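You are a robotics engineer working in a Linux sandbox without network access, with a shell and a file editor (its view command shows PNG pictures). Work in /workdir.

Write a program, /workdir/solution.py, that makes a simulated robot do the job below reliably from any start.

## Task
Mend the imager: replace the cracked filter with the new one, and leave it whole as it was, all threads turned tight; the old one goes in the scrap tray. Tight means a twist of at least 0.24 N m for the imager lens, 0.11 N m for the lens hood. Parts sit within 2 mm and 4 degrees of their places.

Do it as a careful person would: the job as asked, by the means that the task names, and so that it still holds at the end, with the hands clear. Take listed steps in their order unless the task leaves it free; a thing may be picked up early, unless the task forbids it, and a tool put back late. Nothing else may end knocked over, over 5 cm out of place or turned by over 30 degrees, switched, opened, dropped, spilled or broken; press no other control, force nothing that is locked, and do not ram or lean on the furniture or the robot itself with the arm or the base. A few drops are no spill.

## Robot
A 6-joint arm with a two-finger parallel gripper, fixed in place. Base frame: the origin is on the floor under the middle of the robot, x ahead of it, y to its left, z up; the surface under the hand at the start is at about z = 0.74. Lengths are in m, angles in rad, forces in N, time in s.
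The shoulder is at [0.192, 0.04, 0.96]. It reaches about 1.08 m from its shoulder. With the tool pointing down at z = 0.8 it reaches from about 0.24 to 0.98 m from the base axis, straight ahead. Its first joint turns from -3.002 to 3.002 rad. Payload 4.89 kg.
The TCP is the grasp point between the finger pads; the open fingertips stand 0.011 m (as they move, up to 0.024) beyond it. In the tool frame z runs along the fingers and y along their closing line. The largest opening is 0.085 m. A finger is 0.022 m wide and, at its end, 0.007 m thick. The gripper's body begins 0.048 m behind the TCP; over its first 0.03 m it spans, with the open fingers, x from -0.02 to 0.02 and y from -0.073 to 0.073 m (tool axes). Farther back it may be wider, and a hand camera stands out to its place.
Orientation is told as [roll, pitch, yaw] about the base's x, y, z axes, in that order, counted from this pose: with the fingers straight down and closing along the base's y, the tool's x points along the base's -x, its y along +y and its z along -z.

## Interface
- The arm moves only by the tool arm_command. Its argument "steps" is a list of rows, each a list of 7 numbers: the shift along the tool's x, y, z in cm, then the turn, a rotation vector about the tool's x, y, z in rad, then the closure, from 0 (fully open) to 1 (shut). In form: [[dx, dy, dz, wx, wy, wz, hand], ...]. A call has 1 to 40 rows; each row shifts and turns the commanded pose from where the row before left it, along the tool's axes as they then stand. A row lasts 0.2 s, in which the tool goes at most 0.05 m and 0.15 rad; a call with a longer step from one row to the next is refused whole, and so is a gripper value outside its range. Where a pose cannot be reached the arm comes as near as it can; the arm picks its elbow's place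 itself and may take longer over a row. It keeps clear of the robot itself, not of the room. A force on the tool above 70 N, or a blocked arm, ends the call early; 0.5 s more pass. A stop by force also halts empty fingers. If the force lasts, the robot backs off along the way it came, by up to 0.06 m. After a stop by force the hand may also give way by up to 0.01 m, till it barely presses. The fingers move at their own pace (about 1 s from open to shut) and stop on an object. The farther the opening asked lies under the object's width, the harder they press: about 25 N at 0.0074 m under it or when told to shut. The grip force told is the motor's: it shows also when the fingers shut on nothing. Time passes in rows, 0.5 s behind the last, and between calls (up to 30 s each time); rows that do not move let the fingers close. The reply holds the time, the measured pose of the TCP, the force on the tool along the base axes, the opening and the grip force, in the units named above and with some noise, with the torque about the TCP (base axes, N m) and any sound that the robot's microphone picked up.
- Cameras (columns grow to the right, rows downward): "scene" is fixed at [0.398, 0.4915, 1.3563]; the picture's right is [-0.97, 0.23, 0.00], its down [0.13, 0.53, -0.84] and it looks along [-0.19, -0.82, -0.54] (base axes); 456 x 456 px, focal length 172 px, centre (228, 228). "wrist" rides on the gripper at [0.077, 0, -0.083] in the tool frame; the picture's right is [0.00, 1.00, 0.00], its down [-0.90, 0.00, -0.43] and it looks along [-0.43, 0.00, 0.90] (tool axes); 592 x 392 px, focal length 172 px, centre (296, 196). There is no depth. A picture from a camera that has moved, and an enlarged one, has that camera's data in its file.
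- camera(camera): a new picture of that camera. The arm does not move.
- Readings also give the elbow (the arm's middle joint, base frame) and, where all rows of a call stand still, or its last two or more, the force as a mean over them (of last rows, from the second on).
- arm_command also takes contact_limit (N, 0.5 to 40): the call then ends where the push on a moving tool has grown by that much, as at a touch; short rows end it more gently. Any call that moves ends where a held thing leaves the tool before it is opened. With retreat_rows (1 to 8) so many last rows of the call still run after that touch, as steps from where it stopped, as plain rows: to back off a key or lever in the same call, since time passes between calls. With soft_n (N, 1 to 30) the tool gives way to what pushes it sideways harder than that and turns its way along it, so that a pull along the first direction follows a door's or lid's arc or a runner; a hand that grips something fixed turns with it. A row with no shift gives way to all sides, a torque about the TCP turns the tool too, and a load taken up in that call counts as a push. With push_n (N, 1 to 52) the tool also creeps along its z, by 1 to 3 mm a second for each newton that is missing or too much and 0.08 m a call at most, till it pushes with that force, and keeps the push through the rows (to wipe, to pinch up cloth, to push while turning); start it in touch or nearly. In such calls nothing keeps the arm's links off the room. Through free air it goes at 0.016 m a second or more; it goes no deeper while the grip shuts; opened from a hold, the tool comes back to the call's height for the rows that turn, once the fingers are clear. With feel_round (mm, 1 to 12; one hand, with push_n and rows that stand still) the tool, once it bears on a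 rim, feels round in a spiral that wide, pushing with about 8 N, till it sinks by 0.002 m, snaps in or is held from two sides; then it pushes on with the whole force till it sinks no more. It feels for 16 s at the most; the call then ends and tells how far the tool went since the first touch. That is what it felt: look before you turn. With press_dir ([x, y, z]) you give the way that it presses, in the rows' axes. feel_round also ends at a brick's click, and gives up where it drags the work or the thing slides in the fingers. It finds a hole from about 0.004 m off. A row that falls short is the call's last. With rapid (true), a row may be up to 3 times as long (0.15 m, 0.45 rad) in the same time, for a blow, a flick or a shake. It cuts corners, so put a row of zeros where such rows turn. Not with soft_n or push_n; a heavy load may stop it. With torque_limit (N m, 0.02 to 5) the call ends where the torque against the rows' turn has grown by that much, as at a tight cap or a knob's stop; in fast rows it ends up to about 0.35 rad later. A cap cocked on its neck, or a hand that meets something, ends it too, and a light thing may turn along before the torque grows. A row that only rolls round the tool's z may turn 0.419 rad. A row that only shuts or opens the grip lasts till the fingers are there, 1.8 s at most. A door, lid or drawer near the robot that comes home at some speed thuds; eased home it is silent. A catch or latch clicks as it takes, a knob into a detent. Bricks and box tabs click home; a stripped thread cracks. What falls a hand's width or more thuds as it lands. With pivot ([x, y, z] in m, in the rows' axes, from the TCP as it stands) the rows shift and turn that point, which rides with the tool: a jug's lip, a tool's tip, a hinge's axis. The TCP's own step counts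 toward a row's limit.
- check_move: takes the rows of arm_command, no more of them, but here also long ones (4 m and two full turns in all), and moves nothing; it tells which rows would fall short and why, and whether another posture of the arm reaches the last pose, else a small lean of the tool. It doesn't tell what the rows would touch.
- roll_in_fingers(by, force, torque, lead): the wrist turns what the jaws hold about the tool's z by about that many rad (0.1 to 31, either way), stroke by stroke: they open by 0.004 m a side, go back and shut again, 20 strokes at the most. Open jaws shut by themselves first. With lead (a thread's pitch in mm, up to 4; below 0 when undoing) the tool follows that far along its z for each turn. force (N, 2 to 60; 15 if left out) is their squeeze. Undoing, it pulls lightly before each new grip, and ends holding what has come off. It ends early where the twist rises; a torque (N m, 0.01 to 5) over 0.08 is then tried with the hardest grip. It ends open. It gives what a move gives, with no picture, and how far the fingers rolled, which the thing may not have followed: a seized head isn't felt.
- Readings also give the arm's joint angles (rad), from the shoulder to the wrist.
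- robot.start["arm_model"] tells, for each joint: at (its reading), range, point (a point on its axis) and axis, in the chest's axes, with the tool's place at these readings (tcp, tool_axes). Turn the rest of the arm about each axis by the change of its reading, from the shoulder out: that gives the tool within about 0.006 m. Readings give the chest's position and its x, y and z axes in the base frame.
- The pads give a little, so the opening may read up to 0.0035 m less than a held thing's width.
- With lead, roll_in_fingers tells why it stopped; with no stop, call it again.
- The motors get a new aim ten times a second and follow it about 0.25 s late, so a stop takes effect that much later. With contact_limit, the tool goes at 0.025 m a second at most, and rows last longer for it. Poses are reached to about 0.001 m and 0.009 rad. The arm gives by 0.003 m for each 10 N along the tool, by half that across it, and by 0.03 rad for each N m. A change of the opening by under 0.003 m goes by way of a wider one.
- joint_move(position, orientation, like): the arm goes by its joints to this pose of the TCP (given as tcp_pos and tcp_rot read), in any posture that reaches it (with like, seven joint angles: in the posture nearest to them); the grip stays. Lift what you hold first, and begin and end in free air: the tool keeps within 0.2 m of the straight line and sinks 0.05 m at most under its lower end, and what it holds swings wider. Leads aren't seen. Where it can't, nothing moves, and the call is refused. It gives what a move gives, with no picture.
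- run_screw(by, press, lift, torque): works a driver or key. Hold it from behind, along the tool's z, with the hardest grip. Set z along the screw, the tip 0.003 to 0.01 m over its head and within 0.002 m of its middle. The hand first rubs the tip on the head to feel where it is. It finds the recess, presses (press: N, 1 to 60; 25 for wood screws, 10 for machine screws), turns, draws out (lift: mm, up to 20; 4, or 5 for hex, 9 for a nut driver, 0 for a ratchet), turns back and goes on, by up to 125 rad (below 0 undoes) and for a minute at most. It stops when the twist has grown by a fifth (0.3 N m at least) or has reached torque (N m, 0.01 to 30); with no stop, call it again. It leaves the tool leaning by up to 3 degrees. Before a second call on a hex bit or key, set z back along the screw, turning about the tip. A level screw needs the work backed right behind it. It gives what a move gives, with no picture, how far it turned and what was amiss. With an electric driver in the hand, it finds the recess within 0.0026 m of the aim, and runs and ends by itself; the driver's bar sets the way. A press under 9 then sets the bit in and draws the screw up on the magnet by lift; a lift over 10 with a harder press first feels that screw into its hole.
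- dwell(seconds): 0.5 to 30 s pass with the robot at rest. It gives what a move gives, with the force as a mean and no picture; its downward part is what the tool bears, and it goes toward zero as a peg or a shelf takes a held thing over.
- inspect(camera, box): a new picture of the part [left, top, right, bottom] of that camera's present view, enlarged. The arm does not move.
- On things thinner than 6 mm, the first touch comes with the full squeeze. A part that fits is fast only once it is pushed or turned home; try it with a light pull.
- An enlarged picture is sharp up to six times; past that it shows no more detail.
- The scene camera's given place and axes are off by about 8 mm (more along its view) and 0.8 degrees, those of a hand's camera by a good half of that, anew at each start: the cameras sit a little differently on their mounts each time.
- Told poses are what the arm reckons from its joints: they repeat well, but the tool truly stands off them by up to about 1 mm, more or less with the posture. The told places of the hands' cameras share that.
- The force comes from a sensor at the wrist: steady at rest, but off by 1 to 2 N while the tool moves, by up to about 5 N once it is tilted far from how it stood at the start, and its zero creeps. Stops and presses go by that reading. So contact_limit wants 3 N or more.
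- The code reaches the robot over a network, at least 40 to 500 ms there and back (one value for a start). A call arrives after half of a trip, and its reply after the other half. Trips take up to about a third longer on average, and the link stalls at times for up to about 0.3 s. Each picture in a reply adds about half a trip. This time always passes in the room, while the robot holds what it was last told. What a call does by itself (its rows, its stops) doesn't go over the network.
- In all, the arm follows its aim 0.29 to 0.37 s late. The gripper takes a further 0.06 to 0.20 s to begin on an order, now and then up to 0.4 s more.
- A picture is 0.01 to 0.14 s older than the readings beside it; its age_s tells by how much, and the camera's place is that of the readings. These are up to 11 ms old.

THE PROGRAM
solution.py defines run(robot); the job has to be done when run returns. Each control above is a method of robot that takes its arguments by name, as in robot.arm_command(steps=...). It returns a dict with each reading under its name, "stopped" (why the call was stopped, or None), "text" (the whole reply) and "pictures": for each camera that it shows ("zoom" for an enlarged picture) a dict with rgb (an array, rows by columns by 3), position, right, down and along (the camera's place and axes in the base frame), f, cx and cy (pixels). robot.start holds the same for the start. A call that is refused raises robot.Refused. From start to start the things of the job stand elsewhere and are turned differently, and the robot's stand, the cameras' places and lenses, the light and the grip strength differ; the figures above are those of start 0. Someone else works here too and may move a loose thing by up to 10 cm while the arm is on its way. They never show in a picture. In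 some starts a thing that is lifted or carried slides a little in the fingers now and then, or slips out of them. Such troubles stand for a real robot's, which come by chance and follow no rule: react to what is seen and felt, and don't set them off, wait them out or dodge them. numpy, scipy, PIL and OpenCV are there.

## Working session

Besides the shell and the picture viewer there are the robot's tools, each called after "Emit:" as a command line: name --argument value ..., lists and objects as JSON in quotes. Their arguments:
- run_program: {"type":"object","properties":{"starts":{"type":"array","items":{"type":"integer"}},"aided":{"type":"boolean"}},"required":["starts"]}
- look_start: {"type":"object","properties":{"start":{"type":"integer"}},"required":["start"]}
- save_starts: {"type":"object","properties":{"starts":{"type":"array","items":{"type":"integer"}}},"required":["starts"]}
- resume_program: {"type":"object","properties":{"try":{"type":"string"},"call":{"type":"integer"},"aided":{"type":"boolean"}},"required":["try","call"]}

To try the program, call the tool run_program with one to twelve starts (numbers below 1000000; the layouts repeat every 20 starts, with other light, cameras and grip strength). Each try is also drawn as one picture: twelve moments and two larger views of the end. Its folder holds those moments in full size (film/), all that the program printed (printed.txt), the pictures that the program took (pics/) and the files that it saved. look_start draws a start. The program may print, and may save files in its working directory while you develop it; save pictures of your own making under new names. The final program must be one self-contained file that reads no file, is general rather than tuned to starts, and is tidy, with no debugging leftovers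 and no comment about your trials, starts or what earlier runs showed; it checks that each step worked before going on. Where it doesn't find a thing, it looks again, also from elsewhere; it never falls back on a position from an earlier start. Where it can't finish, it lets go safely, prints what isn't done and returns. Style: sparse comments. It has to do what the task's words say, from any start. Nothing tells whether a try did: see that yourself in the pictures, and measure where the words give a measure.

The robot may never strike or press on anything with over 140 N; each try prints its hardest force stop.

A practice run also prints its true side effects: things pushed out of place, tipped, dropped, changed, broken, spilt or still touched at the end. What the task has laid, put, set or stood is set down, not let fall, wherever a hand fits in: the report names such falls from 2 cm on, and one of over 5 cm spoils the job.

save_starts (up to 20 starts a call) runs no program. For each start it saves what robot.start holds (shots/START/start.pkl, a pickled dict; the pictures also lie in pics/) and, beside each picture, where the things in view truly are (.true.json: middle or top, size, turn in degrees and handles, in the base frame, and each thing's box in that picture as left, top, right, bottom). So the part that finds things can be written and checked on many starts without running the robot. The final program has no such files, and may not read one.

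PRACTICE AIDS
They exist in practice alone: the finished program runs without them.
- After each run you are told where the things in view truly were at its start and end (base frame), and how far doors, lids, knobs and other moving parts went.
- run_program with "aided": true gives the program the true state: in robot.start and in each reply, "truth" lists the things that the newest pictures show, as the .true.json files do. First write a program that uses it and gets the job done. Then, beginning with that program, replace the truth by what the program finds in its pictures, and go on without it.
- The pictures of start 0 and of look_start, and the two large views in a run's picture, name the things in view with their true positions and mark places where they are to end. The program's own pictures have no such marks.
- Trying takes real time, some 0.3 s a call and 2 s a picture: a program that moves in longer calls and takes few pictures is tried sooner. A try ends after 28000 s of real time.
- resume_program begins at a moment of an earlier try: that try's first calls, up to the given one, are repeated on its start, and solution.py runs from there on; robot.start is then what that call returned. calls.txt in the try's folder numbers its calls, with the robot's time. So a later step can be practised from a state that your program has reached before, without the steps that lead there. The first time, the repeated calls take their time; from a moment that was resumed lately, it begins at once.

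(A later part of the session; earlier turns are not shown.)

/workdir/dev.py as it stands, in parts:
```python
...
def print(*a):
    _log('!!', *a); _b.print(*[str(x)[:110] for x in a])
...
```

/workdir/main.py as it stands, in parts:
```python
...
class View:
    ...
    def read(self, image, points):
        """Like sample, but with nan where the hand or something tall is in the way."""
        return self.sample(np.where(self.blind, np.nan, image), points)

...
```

Emit:
run_program --starts '[41,43,46,47,50,51,54,55,56,58]' --aided true

```text
start 41: the program ran to its end; ended at 22 s after 18 calls; force stops 0; side effects: none; picture: runs/017_start41/film.png
truly, at the start (base frame, m): new filter middle [0.351, 0.449, 0.747], turned -72.0 degrees; lamp ring middle [0.444, 0.635, 0.803], turned -90.0 degrees; imager lens middle [0.444, 0.635, 0.832], turned -90.0 degrees; lens hood middle [0.444, 0.635, 0.864], turned -90.0 degrees; cracked filter middle [0.444, 0.635, 0.861], turned -90.0 degrees; scrap tray inside top [0.434, 0.81, 0.744], turned 90.0 degrees; loan battery middle [0.514, 0.333, 0.753], turned -2.0 degrees; brown mailer left inner wall middle [0.388, 0.243, 0.741], turned to 0.0 degrees (shut 90.0, open 0.0); brown mailer left wall top middle [0.388, 0.215, 0.741], turned to -0.0 degrees (shut 90.0, open 0.0); brown mailer left outer wall middle [0.388, 0.187, 0.741], turned to -0.0 degrees (shut 90.0, open 0.0); brown mailer left front ear middle [0.313, 0.18, 0.741], turned to -0.0 degrees (shut 90.0, open 0.0)
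truly, at the end (base frame, m): new filter middle [0.351, 0.449, 0.747], turned -72.0 degrees; lamp ring middle [0.444, 0.635, 0.803], turned -90.0 degrees; imager lens middle [0.444, 0.635, 0.832], turned -90.0 degrees; lens hood middle [0.444, 0.635, 0.864], turned -90.0 degrees; cracked filter middle [0.444, 0.635, 0.861], turned -90.0 degrees; scrap tray inside top [0.434, 0.81, 0.744], turned 90.0 degrees; scrap tray middle [0.434, 0.81, 0.753], turned -90.0 degrees
truly, parts that move: brown mailer left inner wall turns from 90 (shut) to 0 (open) degrees: 0 at the start, 0 to 0 on the way, 0 at the end; brown mailer left wall top turns from 90 (shut) to 0 (open) degrees: -0 at the start, -0 to -0 on the way, -0 at the end; brown mailer left outer wall turns from 90 (shut) to 0 (open) degrees: -0 at the start, -0 to -0 on the way, -0 at the end; brown mailer left front ear turns from 90 (shut) to 0 (open) degrees: -0 at the start, -0 to -0 on the way, -0 at the end
[0.437 0.629 0.877] 21.0 18

start 43: the program ran to its end; ended at 28 s after 25 calls; force stops 0; side effects: none; picture: runs/017_start43/film.png
truly, at the start (base frame, m): new filter middle [0.413, 0.515, 0.747], turned -130.0 degrees; lamp ring middle [0.444, 0.685, 0.803], turned -90.0 degrees; imager lens middle [0.444, 0.685, 0.832], turned -90.0 degrees; lens hood middle [0.444, 0.685, 0.864], turned -90.0 degrees; cracked filter middle [0.444, 0.685, 0.861], turned -90.0 degrees; scrap tray inside top [0.434, 0.86, 0.744], turned 90.0 degrees; brown mailer left inner wall middle [0.388, 0.293, 0.741], turned to 0.0 degrees (shut 90.0, open 0.0); brown mailer left front ear middle [0.313, 0.23, 0.741], turned to -0.0 degrees (shut 90.0, open 0.0); brown mailer left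 wall top middle [0.388, 0.265, 0.741], turned to -0.0 degrees (shut 90.0, open 0.0); brown mailer left outer wall middle [0.388, 0.237, 0.741], turned to -0.0 degrees (shut 90.0, open 0.0); loan battery middle [0.514, 0.383, 0.753], turned -2.0 degrees; brown mailer left back ear middle [0.463, 0.23, 0.741], turned to 0.0 degrees (shut 90.0, open 0.0); brown mailer front wall middle [0.311, 0.115, 0.741], turned to 0.0 degrees (shut 90.0, open 0.0)
truly, at the end (base frame, m): new filter middle [0.413, 0.515, 0.747], turned -130.0 degrees; lamp ring middle [0.444, 0.685, 0.803], turned -90.0 degrees; imager lens middle [0.444, 0.685, 0.832], turned -90.0 degrees; lens hood middle [0.444, 0.685, 0.864], turned -90.0 degrees; cracked filter middle [0.444, 0.685, 0.861], turned -90.0 degrees; scrap tray inside top [0.434, 0.86, 0.744], turned 90.0 degrees; loan battery middle [0.514, 0.383, 0.753], turned -2.0 degrees
truly, parts that move: brown mailer left inner wall turns from 90 (shut) to 0 (open) degrees: 0 at the start, 0 to 0 on the way, 0 at the end; brown mailer left front ear turns from 90 (shut) to 0 (open) degrees: -0 at the start, -0 to -0 on the way, -0 at the end; brown mailer left wall top turns from 90 (shut) to 0 (open) degrees: -0 at the start, -0 to -0 on the way, -0 at the end; brown mailer left outer wall turns from 90 (shut) to 0 (open) degrees: -0 at the start, -0 to -0 on the way, -0 at the end; brown mailer left back ear turns from 90 (shut) to 0 (open) degrees: 0 at the start, 0 to 0 on the way, 0 at the end; brown mailer front wall turns from 90 (shut) to 0 (open) degrees: 0 at the start, 0 to 0 on the way, 0 at the end
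[0.446 0.686 0.887] 27.4 25

start 46: the program ran to its end; ended at 26 s after 18 calls; force stops 0; side effects: none; picture: runs/017_start46/film.png
truly, at the start (base frame, m): new filter middle [0.289, 0.654, 0.747], turned -85.0 degrees; lamp ring middle [0.394, 0.585, 0.803], turned -90.0 degrees; imager lens middle [0.394, 0.585, 0.832], turned -90.0 degrees; lens hood middle [0.394, 0.585, 0.864], turned -90.0 degrees; cracked filter middle [0.394, 0.585, 0.861], turned -90.0 degrees; scrap tray inside top [0.384, 0.76, 0.744], turned 90.0 degrees; scrap tray middle [0.384, 0.76, 0.753], turned -90.0 degrees; loan battery middle [0.464, 0.283, 0.753], turned -2.0 degrees
truly, at the end (base frame, m): new filter middle [0.289, 0.654, 0.747], turned -85.0 degrees; lamp ring middle [0.394, 0.585, 0.803], turned -90.0 degrees; imager lens middle [0.394, 0.585, 0.832], turned -90.0 degrees; lens hood middle [0.394, 0.585, 0.864], turned -90.0 degrees; cracked filter middle [0.394, 0.585, 0.861], turned -90.0 degrees; scrap tray inside top [0.384, 0.76, 0.744], turned 90.0 degrees; scrap tray middle [0.384, 0.76, 0.753], turned -90.0 degrees; leaflet middle [0.698, 0.695, 0.873], turned -77.0 degrees
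[0.391 0.587 0.888] 24.7 18

start 47: the program ran to its end; ended at 58 s after 49 calls; force stops 0; side effects: none; picture: runs/017_start47/film.png
truly, at the start (base frame, m): new filter middle [0.468, 0.472, 0.747], turned -17.0 degrees; lamp ring middle [0.394, 0.635, 0.803], turned -90.0 degrees; imager lens middle [0.394, 0.635, 0.832], turned -90.0 degrees; lens hood middle [0.394, 0.635, 0.864], turned -90.0 degrees; leaflet middle [0.753, 0.065, 0.873], turned -90.0 degrees; brown mailer tuck flap middle [0.564, 0.065, 0.741], turned to -0.0 degrees (shut 90.0, open 0.0); brown mailer left lid wing middle [0.492, 0.172, 0.741], turned to 0.0 degrees (shut 90.0, open 0.0); brown mailer lid middle [0.491, 0.065, 0.741], turned to -0.0 degrees (shut 90.0, open 0.0); brown mailer left back ear middle [0.413, 0.181, 0.741], turned to 0.0 degrees (shut 90.0, open 0.0); brown mailer back wall middle [0.415, 0.065, 0.741], turned to -0.0 degrees (shut 90.0, open 0.0); brown mailer right lid wing middle [0.492, -0.041, 0.741], turned to 0.0 degrees (shut 90.0, open 0.0); loan battery middle [0.464, 0.333, 0.753], turned -2.0 degrees
truly, at the end (base frame, m): new filter middle [0.468, 0.472, 0.747], turned -17.0 degrees; lamp ring middle [0.394, 0.635, 0.803], turned -90.0 degrees; imager lens middle [0.394, 0.635, 0.832], turned -90.0 degrees; lens hood middle [0.394, 0.635, 0.864], turned -90.0 degrees; cracked filter middle [0.394, 0.635, 0.861], turned -90.0 degrees; scrap tray inside top [0.384, 0.81, 0.744], turned 90.0 degrees; scrap tray middle [0.384, 0.81, 0.753], turned -90.0 degrees; leaflet middle [0.705, 0.702, 0.873], turned -90.0 degrees
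truly, parts that move: brown mailer tuck flap turns from 90 (shut) to 0 (open) degrees: -0 at the start, -0 to -0 on the way, -0 at the end; brown mailer left lid wing turns from 90 (shut) to 0 (open) degrees: 0 at the start, 0 to 0 on the way, 0 at the end; brown mailer lid turns from 90 (shut) to 0 (open) degrees: -0 at the start, -0 to -0 on the way, -0 at the end; brown mailer left back ear turns from 90 (shut) to 0 (open) degrees: 0 at the start, 0 to 0 on the way, 0 at the end; brown mailer back wall turns from 90 (shut) to 0 (open) degrees: -0 at the start, -0 to -0 on the way, -0 at the end; brown mailer right lid wing turns from 90 (shut) to 0 (open) degrees: 0 at the start, 0 to 0 on the way, 0 at the end; brown mailer right back ear turns from 90 (shut) to 0 (open) degrees: 0 at the start, 0 to 0 on the way, 0 at the end; brown mailer left inner wall turns from 90 (shut) to 0 (open) degrees: 0 at the start, 0 to 0 on the way, 0 at the end
[0.396 0.633 0.884] 58.0 49

start 50: the program ran to its end; ended at 27 s after 18 calls; force stops 0; side effects: none; picture: runs/017_start50/film.png
truly, at the start (base frame, m): new filter middle [0.405, -0.418, 0.747], turned 3.0 degrees; lamp ring middle [0.535, -0.494, 0.803], turned 180.0 degrees; imager lens middle [0.535, -0.494, 0.832], turned 180.0 degrees; lens hood middle [0.535, -0.494, 0.864], turned 180.0 degrees; cracked filter middle [0.535, -0.494, 0.861], turned 180.0 degrees; scrap tray inside top [0.71, -0.484, 0.744], turned 0.0 degrees; brown mailer left inner wall middle [0.143, -0.438, 0.741], turned to 0.0 degrees (shut 90.0, open 0.0); brown mailer left wall top middle [0.115, -0.438, 0.741], turned to -0.0 degrees (shut 90.0, open 0.0); brown mailer left outer wall middle [0.087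, -0.438, 0.741], turned to -0.0 degrees (shut 90.0, open 0.0); brown mailer left front ear middle [0.08, -0.363, 0.741], turned to -0.0 degrees (shut 90.0, open 0.0); loan battery middle [0.233, -0.564, 0.753], turned -92.0 degrees; brown mailer left back ear middle [0.08, -0.513, 0.741], turned to 0.0 degrees (shut 90.0, open 0.0); brown mailer left lid wing middle [0.072, -0.592, 0.741], turned to 0.0 degrees (shut 90.0, open 0.0); brown mailer middle [-0.035, -0.438, 0.741], turned 180.0 degrees; brown mailer front wall middle [-0.035, -0.361, 0.741], turned to 0.0 degrees (shut 90.0, open 0.0); brown mailer back wall middle [-0.035, -0.515, 0.741], turned to -0.0 degrees (shut 90.0, open 0.0)
truly, at the end (base frame, m): new filter middle [0.405, -0.418, 0.747], turned 3.0 degrees; lamp ring middle [0.535, -0.494, 0.803], turned 180.0 degrees; imager lens middle [0.535, -0.494, 0.832], turned 180.0 degrees; lens hood middle [0.535, -0.494, 0.864], turned 180.0 degrees; cracked filter middle [0.535, -0.494, 0.861], turned 180.0 degrees; scrap tray inside top [0.71, -0.484, 0.744], turned 0.0 degrees; scrap tray middle [0.71, -0.484, 0.753], turned 180.0 degrees; leaflet middle [0.568, -0.791, 0.873], turned 172.0 degrees
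truly, parts that move: brown mailer left inner wall turns from 90 (shut) to 0 (open) degrees: 0 at the start, 0 to 0 on the way, 0 at the end; brown mailer left wall top turns from 90 (shut) to 0 (open) degrees: -0 at the start, -0 to -0 on the way, -0 at the end; brown mailer left outer wall turns from 90 (shut) to 0 (open) degrees: -0 at the start, -0 to -0 on the way, -0 at the end; brown mailer left front ear turns from 90 (shut) to 0 (open) degrees: -0 at the start, -0 to -0 on the way, -0 at the end; brown mailer left back ear turns from 90 (shut) to 0 (open) degrees: 0 at the start, 0 to 0 on the way, 0 at the end; brown mailer left lid wing turns from 90 (shut) to 0 (open) degrees: 0 at the start, 0 to 0 on the way, 0 at the end; brown mailer front wall turns from 90 (shut) to 0 (open) degrees: 0 at the start, 0 to 0 on the way, 0 at the end; brown mailer back wall turns from 90 (shut) to 0 (open) degrees: -0 at the start, -0 to -0 on the way, -0 at the end
[ 0.532 -0.497  0.882] 26.1 18

start 51: the program ran to its end; ended at 34 s after 25 calls; force stops 0; side effects: none; picture: runs/017_start51/film.png
truly, at the start (base frame, m): new filter middle [0.507, 0.564, 0.747], turned 108.0 degrees; lamp ring middle [0.394, 0.735, 0.803], turned -90.0 degrees; imager lens middle [0.394, 0.735, 0.832], turned -90.0 degrees; lens hood middle [0.394, 0.735, 0.864], turned -90.0 degrees; cracked filter middle [0.394, 0.735, 0.861], turned -90.0 degrees; scrap tray inside top [0.271, 0.614, 0.744], turned 39.0 degrees
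truly, at the end (base frame, m): new filter middle [0.507, 0.564, 0.747], turned 108.0 degrees; lamp ring middle [0.394, 0.735, 0.803], turned -90.0 degrees; imager lens middle [0.394, 0.735, 0.832], turned -90.0 degrees; lens hood middle [0.394, 0.735, 0.864], turned -90.0 degrees; cracked filter middle [0.394, 0.735, 0.861], turned -90.0 degrees; scrap tray inside top [0.271, 0.614, 0.744], turned 39.0 degrees; scrap tray middle [0.271, 0.614, 0.753], turned -141.0 degrees; leaflet middle [0.569, 0.823, 0.873], turned -94.0 degrees; loan battery middle [0.464, 0.433, 0.753], turned -2.0 degrees
[0.393 0.735 0.874] 33.5 25

start 54: the program ran to its end; ended at 18 s after 17 calls; force stops 0; side effects: none; picture: runs/017_start54/film.png
truly, at the start (base frame, m): new filter middle [0.457, 0.494, 0.747], turned -180.0 degrees; lamp ring middle [0.394, 0.635, 0.803], turned -90.0 degrees; imager lens middle [0.394, 0.635, 0.832], turned -90.0 degrees; lens hood middle [0.394, 0.635, 0.864], turned -90.0 degrees; cracked filter middle [0.394, 0.635, 0.861], turned -90.0 degrees; scrap tray inside top [0.384, 0.81, 0.744], turned 90.0 degrees
truly, at the end (base frame, m): new filter middle [0.457, 0.494, 0.747], turned -180.0 degrees; lamp ring middle [0.394, 0.635, 0.803], turned -90.0 degrees; imager lens middle [0.394, 0.635, 0.832], turned -90.0 degrees; lens hood middle [0.394, 0.635, 0.864], turned -90.0 degrees; cracked filter middle [0.394, 0.635, 0.861], turned -90.0 degrees; scrap tray inside top [0.384, 0.81, 0.744], turned 90.0 degrees; scrap tray middle [0.384, 0.81, 0.753], turned -90.0 degrees
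[0.391 0.635 0.88 ] 17.8 17

start 55: the program ran to its end; ended at 19 s after 17 calls; force stops 0; side effects: none; picture: runs/017_start55/film.png
truly, at the start (base frame, m): new filter middle [0.271, 0.491, 0.747], turned -44.0 degrees; lamp ring middle [0.394, 0.635, 0.803], turned -90.0 degrees; imager lens middle [0.394, 0.635, 0.832], turned -90.0 degrees; lens hood middle [0.394, 0.635, 0.864], turned -90.0 degrees; cracked filter middle [0.394, 0.635, 0.861], turned -90.0 degrees; scrap tray inside top [0.384, 0.81, 0.744], turned 90.0 degrees; brown mailer left inner wall middle [0.338, 0.243, 0.741], turned to 0.0 degrees (shut 90.0, open 0.0); brown mailer left wall top middle [0.338, 0.215, 0.741], turned to -0.0 degrees (shut 90.0, open 0.0); loan battery middle [0.464, 0.333, 0.753], turned -2.0 degrees; brown mailer left outer wall middle [0.338, 0.187, 0.741], turned to -0.0 degrees (shut 90.0, open 0.0); brown mailer left back ear middle [0.413, 0.18, 0.741], turned to 0.0 degrees (shut 90.0, open 0.0); brown mailer left front ear middle [0.263, 0.18, 0.741], turned to -0.0 degrees (shut 90.0, open 0.0); brown mailer left lid wing middle [0.492, 0.172, 0.741], turned to 0.0 degrees (shut 90.0, open 0.0); brown mailer back wall middle [0.415, 0.065, 0.741], turned to -0.0 degrees (shut 90.0, open 0.0); brown mailer middle [0.338, 0.065, 0.741], turned -90.0 degrees
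truly, at the end (base frame, m): new filter middle [0.271, 0.491, 0.747], turned -44.0 degrees; lamp ring middle [0.394, 0.635, 0.803], turned -90.0 degrees; imager lens middle [0.394, 0.635, 0.832], turned -90.0 degrees; lens hood middle [0.394, 0.635, 0.864], turned -90.0 degrees; cracked filter middle [0.394, 0.635, 0.861], turned -90.0 degrees; scrap tray inside top [0.384, 0.81, 0.744], turned 90.0 degrees; leaflet middle [0.632, 0.54, 0.873], turned -91.0 degrees; scrap tray middle [0.384, 0.81, 0.753], turned -90.0 degrees
truly, parts that move: brown mailer left inner wall turns from 90 (shut) to 0 (open) degrees: 0 at the start, 0 to 0 on the way, 0 at the end; brown mailer left wall top turns from 90 (shut) to 0 (open) degrees: -0 at the start, -0 to -0 on the way, -0 at the end; brown mailer left outer wall turns from 90 (shut) to 0 (open) degrees: -0 at the start, -0 to -0 on the way, -0 at the end; brown mailer left back ear turns from 90 (shut) to 0 (open) degrees: 0 at the start, 0 to 0 on the way, 0 at the end; brown mailer left front ear turns from 90 (shut) to 0 (open) degrees: -0 at the start, -0 to -0 on the way, -0 at the end; brown mailer left lid wing turns from 90 (shut) to 0 (open) degrees: 0 at the start, 0 to 0 on the way, 0 at the end; brown mailer back wall turns from 90 (shut) to 0 (open) degrees: -0 at the start, -0 to -0 on the way, -0 at the end
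[0.395 0.637 0.887] 19.2 17

start 56: the program ran to its end; ended at 20 s after 17 calls; force stops 0; side effects: none; picture: runs/017_start56/film.png
truly, at the start (base frame, m): new filter middle [0.411, 0.533, 0.747], turned -100.0 degrees; lamp ring middle [0.444, 0.685, 0.803], turned -90.0 degrees; imager lens middle [0.444, 0.685, 0.832], turned -90.0 degrees; lens hood middle [0.444, 0.685, 0.864], turned -90.0 degrees; cracked filter middle [0.444, 0.685, 0.861], turned -90.0 degrees; scrap tray inside top [0.434, 0.86, 0.744], turned 90.0 degrees
truly, at the end (base frame, m): new filter middle [0.411, 0.533, 0.747], turned -100.0 degrees; lamp ring middle [0.444, 0.685, 0.803], turned -90.0 degrees; imager lens middle [0.444, 0.685, 0.832], turned -90.0 degrees; lens hood middle [0.444, 0.685, 0.864], turned -90.0 degrees; cracked filter middle [0.444, 0.685, 0.861], turned -90.0 degrees; scrap tray inside top [0.434, 0.86, 0.744], turned 90.0 degrees; leaflet middle [0.695, 0.725, 0.873], turned -96.0 degrees; loan battery middle [0.514, 0.383, 0.753], turned -2.0 degrees
[0.446 0.685 0.882] 19.8 17

start 58: the program ran to its end; ended at 28 s after 19 calls; force stops 0; side effects: none; picture: runs/017_start58/film.png
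truly, at the start (base frame, m): new filter middle [0.306, 0.53, 0.747], turned 93.0 degrees; lamp ring middle [0.394, 0.635, 0.803], turned -90.0 degrees; imager lens middle [0.394, 0.635, 0.832], turned -90.0 degrees; lens hood middle [0.394, 0.635, 0.864], turned -90.0 degrees; cracked filter middle [0.394, 0.635, 0.861], turned -90.0 degrees; scrap tray inside top [0.384, 0.81, 0.744], turned 90.0 degrees; leaflet middle [0.753, 0.065, 0.873], turned -90.0 degrees; brown mailer left lid wing middle [0.492, 0.172, 0.741], turned to 0.0 degrees (shut 90.0, open 0.0); brown mailer tuck flap middle [0.564, 0.065, 0.741], turned to -0.0 degrees (shut 90.0, open 0.0); loan battery middle [0.464, 0.333, 0.753], turned -2.0 degrees; brown mailer lid middle [0.491, 0.065, 0.741], turned to -0.0 degrees (shut 90.0, open 0.0); brown mailer left back ear middle [0.413, 0.18, 0.741], turned to 0.0 degrees (shut 90.0, open 0.0); brown mailer back wall middle [0.415, 0.065, 0.741], turned to -0.0 degrees (shut 90.0, open 0.0); brown mailer right lid wing middle [0.492, -0.042, 0.741], turned to 0.0 degrees (shut 90.0, open 0.0); brown mailer left outer wall middle [0.338, 0.187, 0.741], turned to -0.0 degrees (shut 90.0, open 0.0); brown mailer left wall top middle [0.338, 0.215, 0.741], turned to -0.0 degrees (shut 90.0, open 0.0)
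truly, at the end (base frame, m): new filter middle [0.306, 0.53, 0.747], turned 93.0 degrees; lamp ring middle [0.394, 0.635, 0.803], turned -90.0 degrees; imager lens middle [0.394, 0.635, 0.832], turned -90.0 degrees; lens hood middle [0.394, 0.635, 0.864], turned -90.0 degrees; cracked filter middle [0.394, 0.635, 0.861], turned -90.0 degrees; scrap tray inside top [0.384, 0.81, 0.744], turned 90.0 degrees; leaflet middle [0.655, 0.712, 0.873], turned -98.0 degrees; scrap tray middle [0.384, 0.81, 0.753], turned -90.0 degrees
truly, parts that move: brown mailer left lid wing turns from 90 (shut) to 0 (open) degrees: 0 at the start, 0 to 0 on the way, 0 at the end; brown mailer tuck flap turns from 90 (shut) to 0 (open) degrees: -0 at the start, -0 to -0 on the way, -0 at the end; brown mailer lid turns from 90 (shut) to 0 (open) degrees: -0 at the start, -0 to -0 on the way, -0 at the end; brown mailer left back ear turns from 90 (shut) to 0 (open) degrees: 0 at the start, 0 to 0 on the way, 0 at the end; brown mailer back wall turns from 90 (shut) to 0 (open) degrees: -0 at the start, -0 to -0 on the way, -0 at the end; brown mailer right lid wing turns from 90 (shut) to 0 (open) degrees: 0 at the start, 0 to 0 on the way, 0 at the end; brown mailer left outer wall turns from 90 (shut) to 0 (open) degrees: -0 at the start, -0 to -0 on the way, -0 at the end; brown mailer left wall top turns from 90 (shut) to 0 (open) degrees: -0 at the start, -0 to -0 on the way, -0 at the end
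[0.39  0.63  0.888] 27.2 19
```

```bash
cd /workdir && grep -E "swing|rim" runs/017_start47/log.txt; cat main.py dev.py > solution.py
```

```text
swing [ 0.5804 -0.0005 1.1165]
swing [ 0.5432 -0.4561 1.117 ]
swing [ 0.5055 -0.5125 1.1167]
rim H [ 0.5273 -0.5935 0.8259] [0. 0. 1.] 0.35
swing [0.5088 0.2778 1.1164]
swing [0.3673 0.6202 1.1159]
swing [0.3794 0.6118 1.1154]
rim H [0.3964 0.6333 0.8842] [0. 0. 1.] 0.93
```

Emit:
run_program --starts '[61,63,64,69,71,77]' --aided true

```text
start 61: the program ran to its end; ended at 451 s after 156 calls; force stops 0; side effects: none; picture: runs/018_start61/film.png
truly, at the start (base frame, m): new filter middle [0.351, 0.449, 0.747], turned -72.0 degrees; lamp ring middle [0.444, 0.635, 0.803], turned -90.0 degrees; imager lens middle [0.444, 0.635, 0.832], turned -90.0 degrees; lens hood middle [0.444, 0.635, 0.864], turned -90.0 degrees; cracked filter middle [0.444, 0.635, 0.861], turned -90.0 degrees; scrap tray inside top [0.434, 0.81, 0.744], turned 90.0 degrees; brown mailer left lid wing middle [0.542, 0.172, 0.741], turned to 0.0 degrees (shut 90.0, open 0.0); brown mailer left back ear middle [0.463, 0.18, 0.741], turned to 0.0 degrees (shut 90.0, open 0.0); brown mailer lid middle [0.541, 0.065, 0.741], turned to -0.0 degrees (shut 90.0, open 0.0); loan battery middle [0.514, 0.333, 0.753], turned -2.0 degrees; brown mailer back wall middle [0.465, 0.065, 0.741], turned to -0.0 degrees (shut 90.0, open 0.0); brown mailer tuck flap middle [0.614, 0.065, 0.741], turned to -0.0 degrees (shut 90.0, open 0.0); brown mailer left outer wall middle [0.388, 0.187, 0.741], turned to -0.0 degrees (shut 90.0, open 0.0); brown mailer left wall top middle [0.388, 0.215, 0.741], turned to -0.0 degrees (shut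 90.0, open 0.0); brown mailer left inner wall middle [0.388, 0.243, 0.741], turned to 0.0 degrees (shut 90.0, open 0.0); leaflet middle [0.803, 0.065, 0.873], turned -90.0 degrees
truly, at the end (base frame, m): new filter middle [0.444, 0.635, 0.861], turned -84.0 degrees; lamp ring middle [0.444, 0.635, 0.803], turned -90.0 degrees; imager lens middle [0.444, 0.635, 0.832], turned -90.0 degrees; lens hood middle [0.444, 0.635, 0.864], turned 16.0 degrees; cracked filter middle [0.434, 0.811, 0.751], turned -99.0 degrees; scrap tray inside top [0.434, 0.81, 0.744], turned 90.0 degrees; scrap tray middle [0.434, 0.81, 0.753], turned -90.0 degrees; leaflet middle [0.745, 0.77, 0.873], turned -75.0 degrees
truly, parts that move: brown mailer left lid wing turns from 90 (shut) to 0 (open) degrees: 0 at the start, 0 to 0 on the way, 0 at the end; brown mailer left back ear turns from 90 (shut) to 0 (open) degrees: 0 at the start, 0 to 0 on the way, 0 at the end; brown mailer lid turns from 90 (shut) to 0 (open) degrees: -0 at the start, -0 to -0 on the way, -0 at the end; brown mailer back wall turns from 90 (shut) to 0 (open) degrees: -0 at the start, -0 to -0 on the way, -0 at the end; brown mailer tuck flap turns from 90 (shut) to 0 (open) degrees: -0 at the start, -0 to -0 on the way, -0 at the end; brown mailer left outer wall turns from 90 (shut) to 0 (open) degrees: -0 at the start, -0 to -0 on the way, -0 at the end; brown mailer left wall top turns from 90 (shut) to 0 (open) degrees: -0 at the start, -0 to -0 on the way, -0 at the end; brown mailer left inner wall turns from 90 (shut) to 0 (open) degrees: 0 at the start, 0 to 0 on the way, 0 at the end

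start 63: the program ran to its end; ended at 486 s after 182 calls; force stops 0; side effects: none; picture: runs/018_start63/film.png
truly, at the start (base frame, m): new filter middle [0.413, 0.515, 0.747], turned -130.0 degrees; lamp ring middle [0.444, 0.685, 0.803], turned -90.0 degrees; imager lens middle [0.444, 0.685, 0.832], turned -90.0 degrees; lens hood middle [0.444, 0.685, 0.864], turned -90.0 degrees; cracked filter middle [0.444, 0.685, 0.861], turned -90.0 degrees; scrap tray inside top [0.434, 0.86, 0.744], turned 90.0 degrees; brown mailer left wall top middle [0.388, 0.265, 0.741], turned to -0.0 degrees (shut 90.0, open 0.0); brown mailer left inner wall middle [0.388, 0.293, 0.741], turned to 0.0 degrees (shut 90.0, open 0.0); brown mailer left outer wall middle [0.388, 0.237, 0.741], turned to -0.0 degrees (shut 90.0, open 0.0); brown mailer left front ear middle [0.313, 0.23, 0.741], turned to -0.0 degrees (shut 90.0, open 0.0); brown mailer left back ear middle [0.463, 0.23, 0.741], turned to 0.0 degrees (shut 90.0, open 0.0); brown mailer middle [0.388, 0.115, 0.741], turned -90.0 degrees; loan battery middle [0.514, 0.383, 0.753], turned -2.0 degrees; brown mailer front wall middle [0.311, 0.115, 0.741], turned to 0.0 degrees (shut 90.0, open 0.0); brown mailer left lid wing middle [0.542, 0.222, 0.741], turned to 0.0 degrees (shut 90.0, open 0.0); brown mailer back wall middle [0.465, 0.115, 0.741], turned to -0.0 degrees (shut 90.0, open 0.0)
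truly, at the end (base frame, m): new filter middle [0.444, 0.685, 0.861], turned -145.0 degrees; lamp ring middle [0.444, 0.685, 0.803], turned -90.0 degrees; imager lens middle [0.444, 0.685, 0.832], turned -90.0 degrees; lens hood middle [0.444, 0.685, 0.864], turned -5.0 degrees; cracked filter middle [0.433, 0.861, 0.751], turned 120.0 degrees; scrap tray inside top [0.434, 0.86, 0.744], turned 90.0 degrees; scrap tray middle [0.434, 0.86, 0.753], turned -90.0 degrees; leaflet middle [0.766, 0.721, 0.873], turned -81.0 degrees
truly, parts that move: brown mailer left wall top turns from 90 (shut) to 0 (open) degrees: -0 at the start, -0 to -0 on the way, -0 at the end; brown mailer left inner wall turns from 90 (shut) to 0 (open) degrees: 0 at the start, 0 to 0 on the way, 0 at the end; brown mailer left outer wall turns from 90 (shut) to 0 (open) degrees: -0 at the start, -0 to -0 on the way, -0 at the end; brown mailer left front ear turns from 90 (shut) to 0 (open) degrees: -0 at the start, -0 to -0 on the way, -0 at the end; brown mailer left back ear turns from 90 (shut) to 0 (open) degrees: 0 at the start, 0 to 0 on the way, 0 at the end; brown mailer front wall turns from 90 (shut) to 0 (open) degrees: 0 at the start, 0 to 0 on the way, 0 at the end; brown mailer left lid wing turns from 90 (shut) to 0 (open) degrees: 0 at the start, 0 to 0 on the way, 0 at the end; brown mailer back wall turns from 90 (shut) to 0 (open) degrees: -0 at the start, -0 to -0 on the way, -0 at the end
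Trouble while trying to seat the new filter: the new filter is not in the fingers

start 64: the program ran to its end; ended at 432 s after 161 calls; force stops 0; side effects: none; picture: runs/018_start64/film.png
truly, at the start (base frame, m): new filter middle [0.527, 0.711, 0.747], turned 173.0 degrees; lamp ring middle [0.444, 0.635, 0.803], turned -90.0 degrees; imager lens middle [0.444, 0.635, 0.832], turned -90.0 degrees; lens hood middle [0.444, 0.635, 0.864], turned -90.0 degrees; cracked filter middle [0.444, 0.635, 0.861], turned -90.0 degrees; scrap tray inside top [0.434, 0.81, 0.744], turned 90.0 degrees; loan battery middle [0.514, 0.333, 0.753], turned -2.0 degrees; brown mailer left inner wall middle [0.388, 0.243, 0.741], turned to 0.0 degrees (shut 90.0, open 0.0); scrap tray middle [0.434, 0.81, 0.753], turned -90.0 degrees; brown mailer left wall top middle [0.388, 0.215, 0.741], turned to -0.0 degrees (shut 90.0, open 0.0)
truly, at the end (base frame, m): new filter middle [0.444, 0.635, 0.861], turned 165.0 degrees; lamp ring middle [0.444, 0.635, 0.803], turned -90.0 degrees; imager lens middle [0.444, 0.635, 0.832], turned -90.0 degrees; lens hood middle [0.444, 0.635, 0.864], turned 11.0 degrees; cracked filter middle [0.434, 0.81, 0.751], turned -114.0 degrees; scrap tray inside top [0.434, 0.81, 0.744], turned 90.0 degrees; scrap tray middle [0.434, 0.81, 0.753], turned -90.0 degrees; leaflet middle [0.735, 0.675, 0.873], turned -101.0 degrees
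truly, parts that move: brown mailer left inner wall turns from 90 (shut) to 0 (open) degrees: 0 at the start, 0 to 0 on the way, 0 at the end; brown mailer left wall top turns from 90 (shut) to 0 (open) degrees: -0 at the start, -0 to -0 on the way, -0 at the end; brown mailer left outer wall turns from 90 (shut) to 0 (open) degrees: -0 at the start, -0 to -0 on the way, -0 at the end; brown mailer left front ear turns from 90 (shut) to 0 (open) degrees: -0 at the start, -0 to -0 on the way, -0 at the end; brown mailer left back ear turns from 90 (shut) to 0 (open) degrees: 0 at the start, 0 to 0 on the way, 0 at the end; brown mailer left lid wing turns from 90 (shut) to 0 (open) degrees: 0 at the start, 0 to 0 on the way, 0 at the end; brown mailer front wall turns from 90 (shut) to 0 (open) degrees: 0 at the start, 0 to 0 on the way, 0 at the end; brown mailer back wall turns from 90 (shut) to 0 (open) degrees: -0 at the start, -0 to -0 on the way, -0 at the end

start 69: the program ran to its end; ended at 409 s after 164 calls; force stops 0; side effects: none; picture: runs/018_start69/film.png
truly, at the start (base frame, m): new filter middle [0.39, 0.747, 0.747], turned 91.0 degrees; lamp ring middle [0.494, 0.685, 0.803], turned -90.0 degrees; imager lens middle [0.494, 0.685, 0.832], turned -90.0 degrees; lens hood middle [0.494, 0.685, 0.864], turned -90.0 degrees; scrap tray inside top [0.484, 0.86, 0.744], turned 90.0 degrees
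truly, at the end (base frame, m): new filter middle [0.494, 0.685, 0.861], turned 90.0 degrees; lamp ring middle [0.494, 0.685, 0.803], turned -90.0 degrees; imager lens middle [0.494, 0.685, 0.832], turned -90.0 degrees; lens hood middle [0.494, 0.685, 0.864], turned -52.0 degrees; cracked filter middle [0.483, 0.861, 0.751], turned -75.0 degrees; scrap tray inside top [0.484, 0.86, 0.744], turned 90.0 degrees; leaflet middle [0.719, 0.81, 0.873], turned -77.0 degrees; scrap tray middle [0.484, 0.86, 0.753], turned -90.0 degrees
truly, parts that move: brown mailer left inner wall turns from 90 (shut) to 0 (open) degrees: 0 at the start, 0 to 0 on the way, 0 at the end; brown mailer left wall top turns from 90 (shut) to 0 (open) degrees: -0 at the start, -0 to -0 on the way, -0 at the end; brown mailer left front ear turns from 90 (shut) to 0 (open) degrees: -0 at the start, -0 to -0 on the way, -0 at the end; brown mailer left outer wall turns from 90 (shut) to 0 (open) degrees: -0 at the start, -0 to -0 on the way, -0 at the end; brown mailer left back ear turns from 90 (shut) to 0 (open) degrees: 0 at the start, 0 to 0 on the way, 0 at the end; brown mailer left lid wing turns from 90 (shut) to 0 (open) degrees: 0 at the start, 0 to 0 on the way, 0 at the end; brown mailer front wall turns from 90 (shut) to 0 (open) degrees: 0 at the start, 0 to 0 on the way, 0 at the end

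start 71: the program ran to its end; ended at 428 s after 175 calls; force stops 0; side effects: none; picture: runs/018_start71/film.png
truly, at the start (base frame, m): new filter middle [0.507, 0.564, 0.747], turned 108.0 degrees; imager lens middle [0.394, 0.735, 0.832], turned -90.0 degrees; lens hood middle [0.394, 0.735, 0.864], turned -90.0 degrees; scrap tray inside top [0.271, 0.614, 0.744], turned 39.0 degrees; leaflet middle [0.753, 0.165, 0.873], turned -90.0 degrees; brown mailer tuck flap middle [0.564, 0.165, 0.741], turned to -0.0 degrees (shut 90.0, open 0.0); brown mailer lid middle [0.491, 0.165, 0.741], turned to -0.0 degrees (shut 90.0, open 0.0); brown mailer right lid wing middle [0.492, 0.059, 0.741], turned to 0.0 degrees (shut 90.0, open 0.0); brown mailer back wall middle [0.415, 0.165, 0.741], turned to -0.0 degrees (shut 90.0, open 0.0); brown mailer left lid wing middle [0.492, 0.272, 0.741], turned to 0.0 degrees (shut 90.0, open 0.0); brown mailer right back ear middle [0.413, 0.05, 0.741], turned to 0.0 degrees (shut 90.0, open 0.0); brown mailer left back ear middle [0.413, 0.281, 0.741], turned to 0.0 degrees (shut 90.0, open 0.0); brown mailer middle [0.338, 0.165, 0.741], turned -90.0 degrees; brown mailer right outer wall middle [0.338, 0.043, 0.741], turned to -0.0 degrees (shut 90.0, open 0.0); pocket camera middle [0.485, -0.103, 0.754], turned -86.0 degrees; brown mailer right wall top middle [0.338, 0.015, 0.741], turned to -0.0 degrees (shut 90.0, open 0.0)
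truly, at the end (base frame, m): new filter middle [0.394, 0.735, 0.861], turned 98.0 degrees; lamp ring middle [0.394, 0.735, 0.803], turned -90.0 degrees; imager lens middle [0.394, 0.735, 0.832], turned -90.0 degrees; lens hood middle [0.394, 0.735, 0.864], turned 42.0 degrees; cracked filter middle [0.271, 0.615, 0.751], turned -100.0 degrees; scrap tray inside top [0.271, 0.614, 0.744], turned 39.0 degrees; leaflet middle [0.569, 0.823, 0.873], turned -94.0 degrees; scrap tray middle [0.271, 0.614, 0.753], turned -141.0 degrees
truly, parts that move: brown mailer tuck flap turns from 90 (shut) to 0 (open) degrees: -0 at the start, -0 to -0 on the way, -0 at the end; brown mailer lid turns from 90 (shut) to 0 (open) degrees: -0 at the start, -0 to -0 on the way, -0 at the end; brown mailer right lid wing turns from 90 (shut) to 0 (open) degrees: 0 at the start, 0 to 0 on the way, 0 at the end; brown mailer back wall turns from 90 (shut) to 0 (open) degrees: -0 at the start, -0 to -0 on the way, -0 at the end; brown mailer left lid wing turns from 90 (shut) to 0 (open) degrees: 0 at the start, 0 to 0 on the way, 0 at the end; brown mailer right back ear turns from 90 (shut) to 0 (open) degrees: 0 at the start, 0 to 0 on the way, 0 at the end; brown mailer left back ear turns from 90 (shut) to 0 (open) degrees: 0 at the start, 0 to 0 on the way, 0 at the end; brown mailer right outer wall turns from 90 (shut) to 0 (open) degrees: -0 at the start, -0 to -0 on the way, -0 at the end
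Trouble while trying to take the hood off: there is no room on the mat for the hood

start 77: the program ran to its end; ended at 431 s after 163 calls; force stops 0; side effects: none; picture: runs/018_start77/film.png
truly, at the start (base frame, m): new filter middle [0.281, 0.67, 0.747], turned -130.0 degrees; lamp ring middle [0.394, 0.735, 0.803], turned -90.0 degrees; imager lens middle [0.394, 0.735, 0.832], turned -90.0 degrees; lens hood middle [0.394, 0.735, 0.864], turned -90.0 degrees; cracked filter middle [0.394, 0.735, 0.861], turned -90.0 degrees; brown mailer left back ear middle [0.413, 0.28, 0.741], turned to 0.0 degrees (shut 90.0, open 0.0); brown mailer back wall middle [0.415, 0.165, 0.741], turned to -0.0 degrees (shut 90.0, open 0.0); brown mailer left outer wall middle [0.338, 0.287, 0.741], turned to -0.0 degrees (shut 90.0, open 0.0); brown mailer left lid wing middle [0.492, 0.272, 0.741], turned to 0.0 degrees (shut 90.0, open 0.0); brown mailer middle [0.338, 0.165, 0.741], turned -90.0 degrees; brown mailer lid middle [0.491, 0.165, 0.741], turned to -0.0 degrees (shut 90.0, open 0.0); brown mailer left wall top middle [0.338, 0.315, 0.741], turned to -0.0 degrees (shut 90.0, open 0.0); brown mailer left inner wall middle [0.338, 0.343, 0.741], turned to 0.0 degrees (shut 90.0, open 0.0); brown mailer left front ear middle [0.263, 0.28, 0.741], turned to -0.0 degrees (shut 90.0, open 0.0); brown mailer front wall middle [0.261, 0.165, 0.741], turned to 0.0 degrees (shut 90.0, open 0.0); brown mailer tuck flap middle [0.564, 0.165, 0.741], turned to -0.0 degrees (shut 90.0, open 0.0)
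truly, at the end (base frame, m): new filter middle [0.394, 0.735, 0.861], turned -126.0 degrees; lamp ring middle [0.394, 0.735, 0.803], turned -90.0 degrees; imager lens middle [0.394, 0.735, 0.832], turned -90.0 degrees; lens hood middle [0.394, 0.735, 0.864], turned 1.0 degrees; cracked filter middle [0.385, 0.907, 0.751], turned 158.0 degrees; scrap tray inside top [0.384, 0.91, 0.744], turned 90.0 degrees; leaflet middle [0.615, 0.804, 0.873], turned -70.0 degrees; scrap tray middle [0.384, 0.91, 0.753], turned -90.0 degrees
truly, parts that move: brown mailer left back ear turns from 90 (shut) to 0 (open) degrees: 0 at the start, 0 to 0 on the way, 0 at the end; brown mailer back wall turns from 90 (shut) to 0 (open) degrees: -0 at the start, -0 to -0 on the way, -0 at the end; brown mailer left outer wall turns from 90 (shut) to 0 (open) degrees: -0 at the start, -0 to -0 on the way, -0 at the end; brown mailer left lid wing turns from 90 (shut) to 0 (open) degrees: 0 at the start, 0 to 0 on the way, 0 at the end; brown mailer lid turns from 90 (shut) to 0 (open) degrees: -0 at the start, -0 to -0 on the way, -0 at the end; brown mailer left wall top turns from 90 (shut) to 0 (open) degrees: -0 at the start, -0 to -0 on the way, -0 at the end; brown mailer left inner wall turns from 90 (shut) to 0 (open) degrees: 0 at the start, 0 to 0 on the way, 0 at the end; brown mailer left front ear turns from 90 (shut) to 0 (open) degrees: -0 at the start, -0 to -0 on the way, -0 at the end
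```

```bash
cd /workdir && cat > sm.py <<'E'
import sys,re,numpy as np
def nums(l): return [float(x) for x in re.findall(r'(?<![a-z\d])-?\d+\.?\d*(?:e-?\d+)?',l)]
for d in sys.argv[1:]:
    out=[];share=0
    for l in open(d+'/log.txt').read().split('\n'):
        n=nums(l)
        if l.startswith('rim'): share=n[-1]
        elif l.startswith('see_load'): out.append(f"{l.split()[1][0]}({n[0]*1e3:.0f},{n[2]*1e3:.0f},{np.degrees(n[3]):.0f}°,{share*100:.0f})")
        elif l.startswith('lower'): out.append(f"low{n[0]*1e3:.1f}|")
        elif l.startswith('best_angles') and n[-1]: out.append(f"lean{n[-1]}")
        elif l.startswith('twist'): out.append(f"tw{len(n)}:{n[-1]}")
        elif l.startswith('touch_hood') and out: out.append(f"over{n[-1]*1e3:.1f}")
        elif l.startswith('!!'): out.append('!!'+l.split(':',1)[1][:45])
        elif 'sank' in l or 'feel' in l or 'felt' in l: out.append('FEEL')
        elif 'thud' in l or 'sound' in l: out.append('SND')
    print(d.split('start')[1],' '.join(out))
E
python3 sm.py runs/018*; grep -E "free_spot|twist|map_the" runs/018_start71/log.txt; grep -h twist runs/018*/log.txt
```

```text
61 h(0,-2,1°,91) h(0,-2,1°,92) h(0,-2,1°,92) low-0.1| o(1,12,-0°,98) o(1,12,-0°,97) o(1,11,-0°,97) low-0.2| n(0,11,0°,91) n(0,10,0°,93) n(-0,11,0°,93) low-0.2| h(-0,-9,-0°,84) h(0,-9,-0°,89) h(0,-9,-0°,71) low0.2| tw7:0.56 over0.1
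63 h(0,-2,1°,83) h(-0,-2,1°,80) h(-0,-1,1°,81) low-0.1| lean-0.13 o(0,11,1°,99) o(0,11,1°,99) o(-1,11,-5°,92) low-0.3| !! the new filter is not in the fingers n(-1,11,0°,92) n(-0,10,0°,93) n(-0,11,1°,94) low-0.4| h(-0,-4,-0°,84) h(-0,-3,-0°,86) h(0,-4,1°,80) low3.6| FEEL h(0,-4,1°,80) tw17:0.46 over0.0
64 h(0,-2,0°,96) h(0,-2,0°,96) h(0,-2,0°,96) low0.0| o(-0,12,0°,90) o(0,11,0°,91) o(0,11,0°,88) low-0.2| n(1,12,-0°,89) n(0,13,-0°,91) n(0,12,-0°,92) low-0.2| h(0,10,2°,73) h(0,10,2°,75) h(0,10,2°,68) low1.5| tw14:0.39 over0.2
69 h(1,-2,-0°,95) h(0,-2,-0°,93) h(0,-2,-0°,93) low-0.1| lean0.26 o(0,12,-0°,99) o(0,12,-0°,99) o(2,12,14°,90) low-2.6| n(1,11,-0°,94) n(1,11,0°,97) n(1,10,-0°,96) low-0.1| h(-1,-4,-0°,86) h(-1,-4,-0°,90) h(-1,-4,-0°,74) low1.7| tw17:0.43 over-0.1
71 !! there is no room on the mat for the hood h(-5,-15,3°,54) h(-10,-15,-4°,58) h(-10,-15,-4°,61) low1.6| o(-0,11,1°,94) o(-0,11,0°,93) o(-0,11,0°,93) low-0.1| lean-0.26 n(1,14,-14°,97) n(1,14,-14°,99) n(1,14,-14°,98) low-0.5| h(-0,-4,0°,84) h(-1,-4,0°,90) h(-1,-4,0°,80) low-0.6| tw5:0.56 over-0.1
77 h(-1,-0,-0°,92) h(-1,-1,-1°,90) h(-1,-1,-1°,88) low-0.1| lean-0.26 o(-1,11,0°,96) o(-0,10,0°,98) o(-1,10,-2°,98) low-0.8| n(-0,11,0°,94) n(-1,11,0°,95) n(-1,11,0°,96) low-0.2| h(-0,-3,0°,83) h(0,-3,-0°,83) h(0,-3,-0°,67) low0.1| tw16:0.32 over0.0
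map_the_bench [0.3939 0.7341 0.7399] [ 4.9097 3.5208 4.4442 4.5628 -2.6106 0.2144] {'old filter': [0.3939, 0.7341, 0.8679]), 'hood': [0.3939, 0.7341, 0.8819]), 'tray': [0.2721, 0.6149, 0.7439]), 'new filter': [0.5079, 0.5631, 0.7539])}
free_spot [0.2699 0.7741 0.7399]
free_spot None
free_spot [0.2699 0.7861 0.7399]
free_spot [0.2659 0.7661 0.7399]
 [160] t=403.8 roll_in_fingers stopped: the twist at the wrist rose to the torque asked for F=[-0.1, 0.1, -0.7] p=[0.394, 0.7347, 0.8801] w=0.0728
twist 0.18 0.19 0.19 0.22 0.56
 [139] t=420.4 roll_in_fingers stopped: the twist at the wrist rose to the torque asked for F=[0.3, 0.1, 0.1] p=[0.4438, 0.6356, 0.8809] w=0.0736
twist 0.05 0.04 0.05 0.04 0.05 0.28 0.56
 [155] t=442.8 roll_in_fingers stopped: the twist at the wrist rose to the torque asked for F=[0.4, -0.3, -0.2] p=[0.4438, 0.6846, 0.8804] w=0.0733
twist 0.14 0.15 0.15 0.16 0.17 0.18 0.17 0.17 0.19 0.16 0.16 0.19 0.13 0.19 0.2 0.17 0.46
 [137] t=394.5 roll_in_fingers stopped: the twist at the wrist rose to the torque asked for F=[-0.4, 0.2, -0.9] p=[0.4437, 0.6351, 0.8774] w=0.0734
twist 0.19 0.2 0.19 0.2 0.22 0.21 0.22 0.21 0.2 0.21 0.2 0.21 0.21 0.39
 [137] t=369.6 roll_in_fingers stopped: the twist at the wrist rose to the torque asked for F=[-0.5, 0.0, 0.6] p=[0.4943, 0.6853, 0.8801] w=0.0739
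twist 0.18 0.2 0.0 0.03 0.01 0.03 0.03 0.0 0.14 0.2 0.19 0.2 0.21 0.19 0.22 0.19 0.43
 [160] t=403.8 roll_in_fingers stopped: the twist at the wrist rose to the torque asked for F=[-0.1, 0.1, -0.7] p=[0.394, 0.7347, 0.8801] w=0.0728
twist 0.18 0.19 0.19 0.22 0.56
 [137] t=391.0 roll_in_fingers stopped: the twist at the wrist rose to the torque asked for F=[-0.1, 0.4, 0.3] p=[0.3935, 0.7354, 0.8803] w=0.0731
twist 0.18 0.17 0.03 0.05 0.04 0.03 0.04 0.2 0.2 0.17 0.2 0.2 0.18 0.21 0.21 0.32
```

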